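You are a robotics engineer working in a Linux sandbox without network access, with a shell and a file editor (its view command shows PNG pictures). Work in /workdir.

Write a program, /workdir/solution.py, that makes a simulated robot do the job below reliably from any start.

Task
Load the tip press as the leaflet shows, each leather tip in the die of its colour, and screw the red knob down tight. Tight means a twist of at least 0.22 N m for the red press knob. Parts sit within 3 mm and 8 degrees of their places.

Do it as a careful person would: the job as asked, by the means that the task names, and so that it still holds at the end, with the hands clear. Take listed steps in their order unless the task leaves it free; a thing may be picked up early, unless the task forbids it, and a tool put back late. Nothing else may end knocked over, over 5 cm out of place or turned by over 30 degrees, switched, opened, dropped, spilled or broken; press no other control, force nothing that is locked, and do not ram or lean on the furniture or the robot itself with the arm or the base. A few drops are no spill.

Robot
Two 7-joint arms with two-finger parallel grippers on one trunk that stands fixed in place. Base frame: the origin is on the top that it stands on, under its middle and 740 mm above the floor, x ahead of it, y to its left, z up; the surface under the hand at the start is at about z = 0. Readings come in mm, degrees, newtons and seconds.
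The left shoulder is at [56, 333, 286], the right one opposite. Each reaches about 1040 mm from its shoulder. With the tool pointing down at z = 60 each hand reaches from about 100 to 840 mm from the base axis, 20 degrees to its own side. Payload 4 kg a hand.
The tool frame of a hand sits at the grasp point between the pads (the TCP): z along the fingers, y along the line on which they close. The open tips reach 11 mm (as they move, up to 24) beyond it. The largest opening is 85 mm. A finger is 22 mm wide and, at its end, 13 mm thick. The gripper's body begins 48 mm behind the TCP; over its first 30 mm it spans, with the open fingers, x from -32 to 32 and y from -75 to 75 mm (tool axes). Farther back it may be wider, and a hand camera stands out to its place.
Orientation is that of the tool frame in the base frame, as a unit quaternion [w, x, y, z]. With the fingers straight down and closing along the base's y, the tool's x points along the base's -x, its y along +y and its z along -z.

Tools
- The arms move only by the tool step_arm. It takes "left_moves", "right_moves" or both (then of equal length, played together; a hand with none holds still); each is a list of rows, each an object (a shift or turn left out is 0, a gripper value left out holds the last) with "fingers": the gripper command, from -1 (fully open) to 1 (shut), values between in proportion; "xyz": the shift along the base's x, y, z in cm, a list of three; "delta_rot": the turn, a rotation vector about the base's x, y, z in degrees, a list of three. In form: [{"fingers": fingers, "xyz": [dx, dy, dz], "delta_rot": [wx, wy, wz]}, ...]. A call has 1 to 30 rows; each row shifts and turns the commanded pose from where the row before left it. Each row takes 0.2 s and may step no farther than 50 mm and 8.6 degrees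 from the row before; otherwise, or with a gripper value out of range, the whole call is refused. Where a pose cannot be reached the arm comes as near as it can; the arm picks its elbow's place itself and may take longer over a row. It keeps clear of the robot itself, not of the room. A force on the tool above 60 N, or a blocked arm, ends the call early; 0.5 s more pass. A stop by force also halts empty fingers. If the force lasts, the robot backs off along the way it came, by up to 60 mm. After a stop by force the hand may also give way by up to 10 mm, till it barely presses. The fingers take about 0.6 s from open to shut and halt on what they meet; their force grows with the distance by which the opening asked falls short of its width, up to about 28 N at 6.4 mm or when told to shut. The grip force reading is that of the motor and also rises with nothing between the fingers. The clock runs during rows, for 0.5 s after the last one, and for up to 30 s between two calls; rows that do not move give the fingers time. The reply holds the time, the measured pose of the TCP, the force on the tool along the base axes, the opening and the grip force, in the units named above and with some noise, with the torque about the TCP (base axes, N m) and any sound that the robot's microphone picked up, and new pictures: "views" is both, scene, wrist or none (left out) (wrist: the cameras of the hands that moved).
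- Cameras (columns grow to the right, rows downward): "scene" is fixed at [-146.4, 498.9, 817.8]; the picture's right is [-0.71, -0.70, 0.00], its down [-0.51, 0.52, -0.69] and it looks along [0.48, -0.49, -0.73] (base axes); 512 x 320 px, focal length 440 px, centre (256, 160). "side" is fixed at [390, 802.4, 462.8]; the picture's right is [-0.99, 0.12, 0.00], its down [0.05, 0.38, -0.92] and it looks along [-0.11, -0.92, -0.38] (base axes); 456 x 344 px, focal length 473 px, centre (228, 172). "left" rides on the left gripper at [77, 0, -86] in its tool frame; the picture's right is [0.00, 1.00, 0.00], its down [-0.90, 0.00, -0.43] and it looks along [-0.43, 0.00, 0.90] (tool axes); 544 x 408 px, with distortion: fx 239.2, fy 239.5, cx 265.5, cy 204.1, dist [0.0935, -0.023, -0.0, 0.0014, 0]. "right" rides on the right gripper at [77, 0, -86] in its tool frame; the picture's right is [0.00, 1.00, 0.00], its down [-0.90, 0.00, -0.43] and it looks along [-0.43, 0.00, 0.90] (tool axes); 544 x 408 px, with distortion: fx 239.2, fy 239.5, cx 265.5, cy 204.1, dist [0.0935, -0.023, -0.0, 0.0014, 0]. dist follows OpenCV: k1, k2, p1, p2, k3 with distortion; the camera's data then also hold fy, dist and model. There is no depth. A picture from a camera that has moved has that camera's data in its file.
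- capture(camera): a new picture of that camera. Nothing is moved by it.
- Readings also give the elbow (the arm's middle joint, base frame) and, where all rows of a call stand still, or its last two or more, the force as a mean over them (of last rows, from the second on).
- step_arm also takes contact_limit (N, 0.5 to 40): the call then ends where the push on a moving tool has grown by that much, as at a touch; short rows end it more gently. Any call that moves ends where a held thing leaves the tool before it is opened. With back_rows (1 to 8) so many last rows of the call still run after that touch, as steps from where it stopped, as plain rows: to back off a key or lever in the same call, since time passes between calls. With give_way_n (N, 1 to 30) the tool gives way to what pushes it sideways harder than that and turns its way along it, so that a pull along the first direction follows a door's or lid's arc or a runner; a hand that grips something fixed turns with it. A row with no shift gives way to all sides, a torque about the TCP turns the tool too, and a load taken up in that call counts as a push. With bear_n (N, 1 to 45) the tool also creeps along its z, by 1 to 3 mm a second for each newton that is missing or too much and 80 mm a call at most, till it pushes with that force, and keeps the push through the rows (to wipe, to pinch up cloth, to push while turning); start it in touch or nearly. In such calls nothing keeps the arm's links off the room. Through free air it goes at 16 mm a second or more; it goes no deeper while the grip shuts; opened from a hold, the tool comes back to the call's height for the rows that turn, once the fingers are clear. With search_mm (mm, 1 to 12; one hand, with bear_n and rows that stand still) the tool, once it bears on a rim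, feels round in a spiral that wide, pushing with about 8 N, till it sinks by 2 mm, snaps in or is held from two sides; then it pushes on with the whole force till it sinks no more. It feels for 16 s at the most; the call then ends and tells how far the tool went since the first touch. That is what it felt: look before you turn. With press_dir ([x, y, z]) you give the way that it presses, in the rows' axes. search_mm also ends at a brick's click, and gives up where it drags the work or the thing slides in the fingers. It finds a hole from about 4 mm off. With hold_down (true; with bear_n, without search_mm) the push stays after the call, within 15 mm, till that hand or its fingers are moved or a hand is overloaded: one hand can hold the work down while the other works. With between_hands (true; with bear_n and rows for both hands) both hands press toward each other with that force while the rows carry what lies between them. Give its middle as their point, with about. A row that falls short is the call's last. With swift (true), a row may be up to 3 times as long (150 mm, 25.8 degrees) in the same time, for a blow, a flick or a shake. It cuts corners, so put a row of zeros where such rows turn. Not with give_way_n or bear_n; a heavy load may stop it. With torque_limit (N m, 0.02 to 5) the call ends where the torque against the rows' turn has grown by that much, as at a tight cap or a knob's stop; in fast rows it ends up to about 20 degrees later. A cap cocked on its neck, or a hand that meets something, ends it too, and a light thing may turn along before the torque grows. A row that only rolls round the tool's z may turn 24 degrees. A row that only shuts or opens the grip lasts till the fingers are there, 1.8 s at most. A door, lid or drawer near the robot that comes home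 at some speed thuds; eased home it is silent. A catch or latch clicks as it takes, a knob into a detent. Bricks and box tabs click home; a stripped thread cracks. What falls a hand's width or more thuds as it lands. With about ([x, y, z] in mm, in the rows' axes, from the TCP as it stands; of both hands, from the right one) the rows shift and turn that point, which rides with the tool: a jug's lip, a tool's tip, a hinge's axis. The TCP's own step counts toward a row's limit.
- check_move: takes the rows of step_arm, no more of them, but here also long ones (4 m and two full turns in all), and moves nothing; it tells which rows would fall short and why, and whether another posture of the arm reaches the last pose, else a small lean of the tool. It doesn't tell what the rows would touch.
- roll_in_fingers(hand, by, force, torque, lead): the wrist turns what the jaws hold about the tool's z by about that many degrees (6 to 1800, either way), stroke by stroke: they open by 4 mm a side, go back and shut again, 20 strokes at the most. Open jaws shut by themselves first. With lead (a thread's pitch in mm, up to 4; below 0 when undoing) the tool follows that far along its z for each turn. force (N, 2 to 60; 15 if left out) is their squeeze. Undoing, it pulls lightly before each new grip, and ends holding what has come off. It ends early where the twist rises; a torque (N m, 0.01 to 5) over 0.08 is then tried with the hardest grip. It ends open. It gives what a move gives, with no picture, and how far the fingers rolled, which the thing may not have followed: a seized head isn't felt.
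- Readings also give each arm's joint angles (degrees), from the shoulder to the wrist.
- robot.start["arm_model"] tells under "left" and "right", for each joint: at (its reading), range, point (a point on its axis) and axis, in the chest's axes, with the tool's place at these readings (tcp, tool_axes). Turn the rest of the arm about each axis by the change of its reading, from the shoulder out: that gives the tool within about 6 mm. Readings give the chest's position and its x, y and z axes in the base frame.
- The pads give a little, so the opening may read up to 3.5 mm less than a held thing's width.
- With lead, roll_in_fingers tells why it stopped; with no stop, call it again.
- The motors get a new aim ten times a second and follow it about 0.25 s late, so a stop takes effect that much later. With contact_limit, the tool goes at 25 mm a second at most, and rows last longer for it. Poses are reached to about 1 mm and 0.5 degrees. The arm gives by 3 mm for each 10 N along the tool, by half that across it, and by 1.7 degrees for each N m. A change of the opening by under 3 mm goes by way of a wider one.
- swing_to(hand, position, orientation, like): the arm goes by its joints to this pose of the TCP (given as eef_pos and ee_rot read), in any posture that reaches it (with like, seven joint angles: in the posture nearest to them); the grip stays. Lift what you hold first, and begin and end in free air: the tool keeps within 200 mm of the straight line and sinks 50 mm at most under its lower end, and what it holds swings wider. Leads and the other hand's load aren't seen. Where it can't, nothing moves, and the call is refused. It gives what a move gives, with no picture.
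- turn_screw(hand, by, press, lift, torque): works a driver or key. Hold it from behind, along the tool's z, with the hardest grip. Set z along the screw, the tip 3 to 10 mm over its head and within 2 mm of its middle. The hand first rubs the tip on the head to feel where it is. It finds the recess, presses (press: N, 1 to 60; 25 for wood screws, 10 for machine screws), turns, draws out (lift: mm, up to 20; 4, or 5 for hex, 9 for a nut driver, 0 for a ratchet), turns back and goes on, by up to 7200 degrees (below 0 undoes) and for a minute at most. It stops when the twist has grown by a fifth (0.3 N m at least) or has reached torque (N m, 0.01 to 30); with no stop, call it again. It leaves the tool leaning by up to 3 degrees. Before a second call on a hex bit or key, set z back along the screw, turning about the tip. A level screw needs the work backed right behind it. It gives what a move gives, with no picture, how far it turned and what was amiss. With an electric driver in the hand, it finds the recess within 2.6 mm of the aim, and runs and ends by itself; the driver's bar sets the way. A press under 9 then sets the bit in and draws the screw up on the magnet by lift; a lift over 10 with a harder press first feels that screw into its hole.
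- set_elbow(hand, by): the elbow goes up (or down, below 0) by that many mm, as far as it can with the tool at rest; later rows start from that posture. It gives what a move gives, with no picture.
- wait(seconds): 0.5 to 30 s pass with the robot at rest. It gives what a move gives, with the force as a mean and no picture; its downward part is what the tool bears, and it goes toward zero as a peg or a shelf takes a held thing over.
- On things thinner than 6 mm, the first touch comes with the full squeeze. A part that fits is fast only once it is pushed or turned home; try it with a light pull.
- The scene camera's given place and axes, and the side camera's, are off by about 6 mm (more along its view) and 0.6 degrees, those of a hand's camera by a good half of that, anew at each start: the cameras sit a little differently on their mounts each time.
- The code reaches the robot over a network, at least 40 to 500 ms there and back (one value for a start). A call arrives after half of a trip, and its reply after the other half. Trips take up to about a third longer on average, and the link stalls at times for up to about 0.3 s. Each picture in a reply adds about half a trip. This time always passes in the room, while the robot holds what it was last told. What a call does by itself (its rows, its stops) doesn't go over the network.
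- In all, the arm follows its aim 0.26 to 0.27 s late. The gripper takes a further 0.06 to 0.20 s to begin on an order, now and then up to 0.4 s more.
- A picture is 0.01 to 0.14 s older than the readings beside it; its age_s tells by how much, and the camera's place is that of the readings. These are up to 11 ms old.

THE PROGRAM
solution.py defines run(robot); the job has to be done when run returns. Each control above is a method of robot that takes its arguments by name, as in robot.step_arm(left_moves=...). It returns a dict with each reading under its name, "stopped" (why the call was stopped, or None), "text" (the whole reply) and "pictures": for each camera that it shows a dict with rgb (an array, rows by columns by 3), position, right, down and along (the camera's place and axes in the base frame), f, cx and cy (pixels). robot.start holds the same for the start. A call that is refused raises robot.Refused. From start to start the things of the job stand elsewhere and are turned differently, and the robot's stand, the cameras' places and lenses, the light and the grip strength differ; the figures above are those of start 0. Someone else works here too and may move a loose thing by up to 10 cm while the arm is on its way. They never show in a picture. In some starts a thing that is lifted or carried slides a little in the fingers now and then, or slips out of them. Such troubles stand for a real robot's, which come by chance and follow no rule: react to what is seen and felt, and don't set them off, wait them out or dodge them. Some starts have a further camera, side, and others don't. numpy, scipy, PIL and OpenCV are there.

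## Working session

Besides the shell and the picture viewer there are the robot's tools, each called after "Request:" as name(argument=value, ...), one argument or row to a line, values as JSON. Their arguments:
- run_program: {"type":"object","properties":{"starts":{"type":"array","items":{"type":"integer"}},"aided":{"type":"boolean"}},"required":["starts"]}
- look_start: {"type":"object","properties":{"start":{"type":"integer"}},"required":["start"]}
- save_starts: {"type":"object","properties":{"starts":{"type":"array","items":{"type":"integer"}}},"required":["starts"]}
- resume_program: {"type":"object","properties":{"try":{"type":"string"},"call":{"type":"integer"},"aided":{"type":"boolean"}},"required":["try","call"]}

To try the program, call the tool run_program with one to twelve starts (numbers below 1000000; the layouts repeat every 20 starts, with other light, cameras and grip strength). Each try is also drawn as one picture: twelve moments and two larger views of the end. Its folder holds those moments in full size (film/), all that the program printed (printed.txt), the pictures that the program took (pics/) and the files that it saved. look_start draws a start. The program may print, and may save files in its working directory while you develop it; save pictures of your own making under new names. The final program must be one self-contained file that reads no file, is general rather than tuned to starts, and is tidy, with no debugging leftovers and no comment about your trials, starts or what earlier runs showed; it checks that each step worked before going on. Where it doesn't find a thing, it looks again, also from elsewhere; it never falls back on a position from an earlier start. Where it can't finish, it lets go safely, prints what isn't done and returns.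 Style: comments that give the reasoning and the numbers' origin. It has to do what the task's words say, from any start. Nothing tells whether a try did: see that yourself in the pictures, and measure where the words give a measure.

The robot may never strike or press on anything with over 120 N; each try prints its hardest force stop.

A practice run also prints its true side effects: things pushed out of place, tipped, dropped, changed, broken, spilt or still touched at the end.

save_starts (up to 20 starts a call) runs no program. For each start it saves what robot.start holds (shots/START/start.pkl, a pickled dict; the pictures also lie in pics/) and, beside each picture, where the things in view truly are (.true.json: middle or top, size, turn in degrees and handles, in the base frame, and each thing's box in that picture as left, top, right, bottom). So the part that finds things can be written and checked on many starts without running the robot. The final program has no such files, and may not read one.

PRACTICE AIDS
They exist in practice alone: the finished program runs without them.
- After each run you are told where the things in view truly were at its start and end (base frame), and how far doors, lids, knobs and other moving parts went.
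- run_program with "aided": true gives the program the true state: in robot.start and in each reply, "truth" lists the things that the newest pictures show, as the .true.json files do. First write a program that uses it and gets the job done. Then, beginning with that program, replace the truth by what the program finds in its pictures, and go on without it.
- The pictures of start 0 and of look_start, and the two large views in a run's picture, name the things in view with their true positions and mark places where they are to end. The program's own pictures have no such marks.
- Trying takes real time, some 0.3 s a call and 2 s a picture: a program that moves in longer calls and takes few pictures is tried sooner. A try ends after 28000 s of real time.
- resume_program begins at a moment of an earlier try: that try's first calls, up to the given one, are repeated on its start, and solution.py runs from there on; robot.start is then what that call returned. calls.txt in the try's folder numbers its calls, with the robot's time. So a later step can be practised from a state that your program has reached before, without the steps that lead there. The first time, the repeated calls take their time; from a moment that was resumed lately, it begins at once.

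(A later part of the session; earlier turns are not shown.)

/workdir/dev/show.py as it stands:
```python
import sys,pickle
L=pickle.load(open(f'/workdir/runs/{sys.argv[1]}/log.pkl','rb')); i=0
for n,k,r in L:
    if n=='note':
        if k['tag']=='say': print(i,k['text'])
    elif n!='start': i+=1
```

Request:
run_program(
  starts=[242,246,250,254],
  aided=true,
)

```text
start 242: the program ran to its end; ended at 2823 s after 1065 calls; force stops 0; side effects: none; picture: runs/036_start242/film.png
truly, at the start (base frame, mm): tip press base middle [278.0, -63.0, 52.0], turned 97.0 degrees; blue leather tip middle [296.0, -258.0, 13.0], turned -164.0 degrees; brass plunger middle [473.0, -159.0, 9.0], turned 14.0 degrees; brown leather tip middle [256.0, 174.0, 4.0], turned -111.0 degrees; brass plunger middle [384.0, 159.0, 14.0], turned -138.0 degrees; black leather tip middle [312.0, 202.0, 4.0], turned -101.0 degrees; brass plunger middle [320.0, 163.0, 14.0], turned -137.0 degrees; pressure plate middle [221.0, -280.0, 17.0], turned 98.0 degrees; red press knob middle [136.0, 2.0, 11.0], turned -166.0 degrees; tip press leaflet middle [596.0, -123.0, 133.0], turned -97.0 degrees; tip press board middle [313.0, -70.0, 5.0], turned -93.0 degrees
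truly, at the end (base frame, mm): tip press base middle [247.0, -45.0, 51.0], turned 89.0 degrees; blue leather tip middle [339.0, -256.0, 13.0], turned -164.0 degrees; brass plunger middle [453.0, -153.0, 9.0], turned -126.0 degrees; brown leather tip middle [219.0, -44.0, 27.0], turned 68.0 degrees; brass plunger middle [401.0, 163.0, 9.0], turned -109.0 degrees; black leather tip middle [313.0, 246.0, 4.0], turned -101.0 degrees; brass plunger middle [320.0, 163.0, 14.0], turned -137.0 degrees; pressure plate middle [174.0, -316.0, 10.0], turned 94.0 degrees; red press knob middle [136.0, 2.0, 11.0], turned -166.0 degrees; tip press board middle [313.0, -68.0, 5.0], turned -93.0 degrees; tip press leaflet middle [596.0, -123.0, 133.0], turned -97.0 degrees
raked plunger [-120.1 -180.4   -0.3]
RAKE plunger at [ 471.9 -158.9    8.9] tilt 82 lean 0 way [-45.   0.   0.] moved [-19.4   5.4  -0.1] tilt 82
raked blue tip [-195.7    8.     2.8]
RAKE blue tip at [ 294.9 -258.6   11.7] tilt 1 lean 0 way [45.  0.  0.] moved [43.9 -0.2  1.1] tilt 0
raked black tip [259.2 -69.9  -4.2]
RAKE black tip at [312.2 202.9   4. ] tilt 0 lean 45 way [ 0. 45.  0.] moved [ 0.7 43.2  0. ] tilt 0
raked brown tip [239.  -10.4  -4.1]
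RAKE brown tip at [256.  175.    3.9] tilt 0 lean 25 way [-45.   0.   0.] moved [-41.4  -1.3   0. ] tilt 0
raked plunger [ 207.2 -134.7    5.5]
RAKE plunger at [384.  159.6  13.9] tilt 0 lean 0 way [45.  0.  0.] moved [16.9  3.3 -5.1] tilt 82
SABOTAGE brown tip gap over brown tip [ -1.9 -19.5  35.2]
Setback: sabotage.
Setback: the brown tip is no longer where it was.
Setback: the fingers shut to 24.7 mm, not on a plunger.
Setback: the right hand was stopped: stopped in row 3 (right hand): the force on the tool changed by as much as was asked; the commanded pose now lies on the row's line, as far along as the tool got.
Setback: the left hand was stopped: stopped in row 4 (left hand): the force on the tool changed by as much as was asked; the commanded pose now lies on the row's line, as far along as the tool got.
Setback: the left hand was stopped: it fell short.
Setback: the fingers shut to 24.8 mm, not on a plunger.
Setback: the fingers shut to 24.4 mm, not on a plunger.
Setback: the left hand was stopped: stopped in row 4 (left hand): the force on the tool changed by as much as was asked; the commanded pose now lies on the row's line, as far along as the tool got.
Setback: the plunger is no longer where it was.
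Setback: the base is not where it was.
Setback: the fingers shut to 7.4 mm, not on a plunger.
clear_mouth brown tip False
clear_mouth blue tip False
clear_mouth black tip False
Setback: no brown tip can be found that a hand could take.
Setback: the plunger is no longer where it was.
raked brown tip [ -2.6 -19.2  20.2]
recovered from all

start 246: the program ran to its end; ended at 884 s after 339 calls; force stops 0; side effects: none; picture: runs/036_start246/film.png
truly, at the start (base frame, mm): tip press base middle [263.0, 40.0, 52.0], turned -90.0 degrees; blue leather tip middle [346.0, 89.0, 13.0], turned 12.0 degrees; brass plunger middle [259.0, 303.0, 14.0], turned -149.0 degrees; brown leather tip middle [314.0, 250.0, 7.0], turned 3.0 degrees; brass plunger middle [105.0, 249.0, 9.0], turned -158.0 degrees; black leather tip middle [123.0, -26.0, 4.0], turned 41.0 degrees; brass plunger middle [76.0, 155.0, 14.0], turned 91.0 degrees; pressure plate middle [174.0, -203.0, 10.0], turned 86.0 degrees; red press knob middle [234.0, 156.0, 20.0], turned -151.0 degrees; tip press leaflet middle [488.0, 29.0, 133.0], turned -88.0 degrees; tip press board middle [268.0, 40.0, 5.0], turned -90.0 degrees; cue butt leaflet middle [548.0, 953.0, 513.0], turned -90.0 degrees
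truly, at the end (base frame, mm): tip press base middle [261.0, 40.0, 52.0], turned -90.0 degrees; blue leather tip middle [355.0, 112.0, 13.0], turned 12.0 degrees; brass plunger middle [259.0, 303.0, 14.0], turned -149.0 degrees; brown leather tip middle [289.0, 40.0, 29.0], turned 3.0 degrees; brass plunger middle [138.0, 230.0, 9.0], turned -158.0 degrees; black leather tip middle [122.0, -70.0, 4.0], turned 41.0 degrees; brass plunger middle [63.0, 156.0, 14.0], turned 91.0 degrees; pressure plate middle [174.0, -203.0, 10.0], turned 86.0 degrees; red press knob middle [232.0, 156.0, 20.0], turned -151.0 degrees; tip press board middle [266.0, 40.0, 5.0], turned -90.0 degrees; tip press leaflet middle [488.0, 29.0, 133.0], turned -88.0 degrees
raked plunger [-208.2 -159.     0.7]
RAKE plunger at [104.1 248.7   8.9] tilt 82 lean 0 way [ 39.  -22.5   0. ] moved [ 33.6 -19.1  -0. ] tilt 82
raked brown tip [-210.2   50.2   -1.7]
RAKE brown tip at [312.9 249.6   6. ] tilt 91 lean 0 way [22.5 39.   0. ] moved [ 3.5  9.7 -2.1] tilt 0
raked blue tip [-48.9  81.6   4.3]
RAKE blue tip at [344.5  88.5  12.7] tilt 0 lean 0 way [12.5 21.7  0. ] moved [11.8 23.   0. ] tilt 0
raked black tip [  65.8 -139.8   -5.5]
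RAKE black tip at [121.3 -26.1   4. ] tilt 0 lean 45 way [  0. -45.   0.] moved [  0.2 -44.6  -0. ] tilt 0
raked plunger [-114.6 -186.5    5.2]
RAKE plunger at [ 75.5 154.   13.8] tilt 0 lean 0 way [-25.   0.   0.] moved [-12.5   0.8   0.1] tilt 0
SABOTAGE brown tip gap over brown tip [  0.9 -17.2  33.5]
Setback: sabotage.
raked brown tip [  0.2 -17.7  20. ]
recovered from all

start 250: the program ran to its end; ended at 1186 s after 466 calls; force stops 0; side effects: none; picture: runs/036_start250/film.png
truly, at the start (base frame, mm): tip press base middle [264.0, -97.0, 50.0], turned 0.0 degrees; blue leather tip middle [273.0, 95.0, 13.0], turned 143.0 degrees; brass plunger middle [301.0, 178.0, 14.0], turned -91.0 degrees; brown leather tip middle [437.0, -87.0, 4.0], turned -73.0 degrees; brass plunger middle [163.0, -111.0, 14.0], turned 101.0 degrees; black leather tip middle [249.0, 214.0, 4.0], turned -20.0 degrees; brass plunger middle [200.0, 82.0, 9.0], turned -124.0 degrees; pressure plate middle [339.0, -283.0, 16.0], turned 83.0 degrees; red press knob middle [426.0, -177.0, 14.0], turned 89.0 degrees; tip press leaflet middle [585.0, 32.0, 133.0], turned -97.0 degrees; tip press board middle [318.0, -60.0, 5.0], turned -90.0 degrees
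truly, at the end (base frame, mm): tip press base middle [290.0, -81.0, 52.0], turned 4.0 degrees; blue leather tip middle [293.0, 53.0, 13.0], turned 143.0 degrees; brass plunger middle [356.0, 213.0, 14.0], turned -87.0 degrees; brown leather tip middle [288.0, -54.0, 29.0], turned 29.0 degrees; brass plunger middle [163.0, -111.0, 14.0], turned 101.0 degrees; black leather tip middle [211.0, 236.0, 4.0], turned -20.0 degrees; brass plunger middle [163.0, 82.0, 9.0], turned -123.0 degrees; pressure plate middle [338.0, -287.0, 16.0], turned 83.0 degrees; red press knob middle [423.0, -181.0, 11.0], turned 85.0 degrees; tip press board middle [317.0, -64.0, 5.0], turned -90.0 degrees; tip press leaflet middle [585.0, 32.0, 133.0], turned -97.0 degrees
raked plunger [-64.1 178.6   3. ]
RAKE plunger at [199.8  82.3   8.9] tilt 82 lean 0 way [-45.   0.   0.] moved [100.7  96.1   5.1] tilt 0
raked blue tip [  8.8 191.7   4.9]
RAKE blue tip at [272.6  94.6  12.6] tilt 0 lean 0 way [ 22.5 -39.    0. ] moved [ 22.  -37.2   0.1] tilt 0
raked black tip [-14.4 311.6  -3.2]
RAKE black tip at [248.7 214.2   4. ] tilt 0 lean 45 way [-39.   22.5   0. ] moved [-38.2  22.2   0. ] tilt 0
raked brown tip [171.4   9.2  -7.6]
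RAKE brown tip at [436.6 -87.    4. ] tilt 0 lean 25 way [-12.5  21.7   0. ] moved [-12.6  21.6  -1.3] tilt 2
SABOTAGE brown tip gap over brown tip [15.8  7.5 33.7]
Setback: sabotage.
Setback: the left hand did not get to [291. -81. 104.]: it fell short.
Setback: the base is not where it was.
raked brown tip [14.6  8.3 20. ]
recovered from all

start 254: the program ran to its end; ended at 2572 s after 913 calls; force stops 1, the hardest at 60 N; side effects: none; picture: runs/036_start254/film.png
truly, at the start (base frame, mm): tip press base middle [300.0, -27.0, 52.0], turned 118.0 degrees; blue leather tip middle [142.0, 51.0, 4.0], turned -98.0 degrees; brass plunger middle [91.0, 113.0, 14.0], turned -26.0 degrees; brown leather tip middle [129.0, -69.0, 4.0], turned 58.0 degrees; brass plunger middle [200.0, 229.0, 14.0], turned 7.0 degrees; black leather tip middle [86.0, -45.0, 4.0], turned 37.0 degrees; brass plunger middle [260.0, 193.0, 9.0], turned 168.0 degrees; pressure plate middle [325.0, -213.0, 19.0], turned 28.0 degrees; red press knob middle [223.0, -201.0, 20.0], turned 80.0 degrees; tip press leaflet middle [500.0, -16.0, 133.0], turned -89.0 degrees; tip press board middle [279.0, -31.0, 5.0], turned -91.0 degrees
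truly, at the end (base frame, mm): tip press base middle [267.0, -15.0, 52.0], turned 122.0 degrees; blue leather tip middle [69.0, 84.0, 4.0], turned -98.0 degrees; brass plunger middle [117.0, 153.0, 9.0], turned -35.0 degrees; brown leather tip middle [244.0, -30.0, 29.0], turned -109.0 degrees; brass plunger middle [200.0, 229.0, 14.0], turned 7.0 degrees; black leather tip middle [108.0, -8.0, 4.0], turned 37.0 degrees; brass plunger middle [272.0, 192.0, 9.0], turned -179.0 degrees; pressure plate middle [326.0, -205.0, 19.0], turned 28.0 degrees; red press knob middle [224.0, -193.0, 20.0], turned 80.0 degrees; tip press board middle [280.0, -23.0, 5.0], turned -91.0 degrees; tip press leaflet middle [500.0, -16.0, 133.0], turned -89.0 degrees
raked plunger [213.3 -69.4   0.8]
RAKE plunger at [260.9 194.2   8.8] tilt 82 lean 0 way [45.  0.  0.] moved [11.4 -4.8  0.1] tilt 82
raked black tip [ 84.1 196.5  -3.9]
RAKE black tip at [ 87.3 -44.8   4. ] tilt 0 lean 45 way [22.5 39.   0. ] moved [21.8 37.6 -0. ] tilt 0
raked brown tip [ 42.8 169.7  -4.1]
RAKE brown tip at [130.4 -68.5   4. ] tilt 0 lean 25 way [  0. -45.   0.] moved [-0.2 -1.6 -0. ] tilt 0
raked plunger [221.9 119.4   6.4]
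RAKE plunger at [ 92.7 113.6  13.9] tilt 0 lean 0 way [22.5 39.   0. ] moved [24.5 39.8 -5.1] tilt 82
SABOTAGE brown tip gap over brown tip [  1.4 -23.6  34.5]
Setback: sabotage.
Setback: the brown tip is no longer where it was.
HARD stopped in row 13 (right hand): the force on the tool passed its limit at 60 N (the readings are from after the stop); t
Setback: the right hand did not get to [278.  -1.  97.]: stopped in row 13 (right hand): the force on the tool passed its limit at 60 N (the readings are from after the stop); the commanded pose is now the measured one.
Setback: the fingers shut to 24.6 mm, not on a plunger.
Setback: the right hand did not get to [235. -15.  96.]: it fell short.
Setback: the left hand was stopped: stopped in row 2 (left hand): the force on the tool changed by as much as was asked; the commanded pose now lies on the row's line, as far along as the tool got.
Setback: the left hand was stopped: stopped in row 2 (left hand): the force on the tool changed by as much as was asked; the commanded pose now lies on the row's line, as far along as the tool got.
Setback: the left hand was stopped: stopped in row 2 (left hand): the force on the tool changed by as much as was asked; the commanded pose now lies on the row's line, as far along as the tool got.
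Setback: the base is not where it was.
clear_mouth brown tip False
clear_mouth blue tip False
clear_mouth black tip False
Setback: no brown tip can be found that a hand could take.
Setback: the plunger is no longer where it was.
raked brown tip [  2.1 -23.6  20.2]
recovered from all
```

```bash
cd /workdir && ls dev src && python3 dev/show.py 036_start242 | head -150
```

```text
dev:
S0.pkl
arm0.py
cache
cal20.pkl
calls.py
cand.pkl
checks.py
collect_tail.py
data.py
data2.py
data3.py
data4.py
data5.py
data6.py
ed.py
fit0.py
fit1.py
good_030.py
good_034.py
jb.py
kin.py
log_tail.py
o1.txt
o2.txt
preset_tail.py
probe_tail.py
rake_tail.py
replay.py
rp.py
rpc.py
sab_tail.py
show.py
sol.py
src_030
src_034
t1.py
t10.py
t11.py
t12.py
t13.py
t14.py
t15.py
t16.py
t17.py
t18.py
t19.py
t2.py
t20.py
t21.py
t22.py
t23.py
t24.py
t25.py
t26.py
t27.py
t28.py
t29.py
t3.py
t30.py
t31.py
t32.py
t33.py
t34.py
t35.py
t36.py
t37.py
t4.py
t40.py
t41.py
t42.py
t43.py
t44.py
t45.py
t46.py
t47.py
t5.py
t6.py
t7.py
t8.py
t9.py
t_col.py
t_kin.py
trace_tail.py
viz.py

src:
00_head.py
10_shapes.py
20_view.py
30_find.py
40_arm.py
50_plan.py
55_grasp.py
60_job.py
70_run.py
86 survey base [277.3 -63.4  51. ] 0.72 ['plate', 'knob', 'blue tip', 'black tip', 'plunger', 'plunger', 'brown tip', 'plunger']
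111 raked plunger [-120.1 -180.4   -0.3]
122 RAKE plunger at [ 471.9 -158.9    8.9] tilt 82 lean 0 way [-45.   0.   0.] moved [-19.4   5.4  -0.1] tilt 82
142 raked blue tip [-195.7    8.     2.8]
151 RAKE blue tip at [ 294.9 -258.6   11.7] tilt 1 lean 0 way [45.  0.  0.] moved [43.9 -0.2  1.1] tilt 0
170 raked black tip [259.2 -69.9  -4.2]
177 RAKE black tip at [312.2 202.9   4. ] tilt 0 lean 45 way [ 0. 45.  0.] moved [ 0.7 43.2  0. ] tilt 0
193 raked brown tip [239.  -10.4  -4.1]
200 RAKE brown tip at [256.  175.    3.9] tilt 0 lean 25 way [-45.   0.   0.] moved [-41.4  -1.3   0. ] tilt 0
216 raked plunger [ 207.2 -134.7    5.5]
223 RAKE plunger at [384.  159.6  13.9] tilt 0 lean 0 way [45.  0.  0.] moved [16.9  3.3 -5.1] tilt 82
229 located brown tip [215. 174.   4.] tilt 0 0.87
246 picked right held [ 0.4  0.  27.6] lam 0 w 13.4 sup 0.68
249   held shift [-0.9  0.7  0. ] turn [ 0.  0. -0.] 0.66
249   base shift [-0.2 -0.1 -0.2] -0.15 0.73
250 SABOTAGE brown tip gap over brown tip [ -1.9 -19.5  35.2]
252 !! Setback: sabotage.
271 located brown tip [297.2 -62.6  28.3] tilt 0 0.88
275 !! Setback: the brown tip is no longer where it was.
289 located brown tip [269.7 -48.3  28.3] tilt 0 0.68
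299 !! Setback: the fingers shut to 24.7 mm, not on a plunger.
325 !! Setback: the right hand was stopped: stopped in row 3 (right hand): the force on the tool changed by as much as was asked; the commanded pose now lies on the row's line, as far along as the tool got.
352 !! Setback: the left hand was stopped: stopped in row 4 (left hand): the force on the tool changed by as much as was asked; the commanded pose now lies on the row's line, as far along as the tool got.
378 !! Setback: the left hand was stopped: it fell short.
410 !! Setback: the fingers shut to 24.8 mm, not on a plunger.
430 !! Setback: the fingers shut to 24.4 mm, not on a plunger.
458 !! Setback: the left hand was stopped: stopped in row 4 (left hand): the force on the tool changed by as much as was asked; the commanded pose now lies on the row's line, as far along as the tool got.
479 !! Setback: the plunger is no longer where it was.
525 !! Setback: the base is not where it was.
600 survey base [247.  -45.5  49.9] 0.7 ['plate', 'knob', 'blue tip', 'black tip', 'brown tip', 'plunger', 'plunger', 'plunger', 'plunger']
626 !! Setback: the fingers shut to 7.4 mm, not on a plunger.
677   base shift [ 0.3  0.7 -0. ] -0.57 0.83
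694   base shift [-1.  -0.5 -0.1] -0.28 0.76
703 clear_mouth brown tip False
710   base shift [-0.4 -0.1 -0.1] -0.02 0.74
727   base shift [ 0.4  1.2 -0.1] 0.14 0.73
734 clear_mouth blue tip False
738   base shift [-0.1 -1.2 -0. ] -0.03 0.83
750   base shift [ 0.6  0.1 -0. ] -0.15 0.79
758 clear_mouth black tip False
762   base shift [ 0.3  0.4 -0.1] -0.11 0.75
762 seated brown tip False t 2044.6
973 !! Setback: no brown tip can be found that a hand could take.
985 !! Setback: the plunger is no longer where it was.
1011   base shift [-1.5 -0.3 -0.2] 0.03 0.67
1011 raked brown tip [ -2.6 -19.2  20.2]
1024 located brown tip [294.  -53.4  28.5] tilt 0 0.88
1037 picked right held [-7.1  0.  27.9] lam 0 w 14.1 sup 0.9
1041   held shift [0.1 1.2 0. ] turn [ 0.  0. -0.] 0.64
1041   base shift [ 0.9  0.2 -0. ] 0.24 0.79
1043   held shift [ 0.3 -0.6  0. ] turn [-0. -0.  0.] 0.55
1043   base shift [ 0.5 -0.2 -0. ] -0.24 0.75
1050   feel (tool xy) [6.8 4.1 1.5] F [ 0.6 -0.2  4.3] 
1057   feel (tool xy) [ 0.8  0.1 -1.3] F [ 0.4 -0.5  4. ] 
1065   base shift [-0.1 -1.  -0.1] 0.01 0.72
1065 seated brown tip True t 2822.9
```

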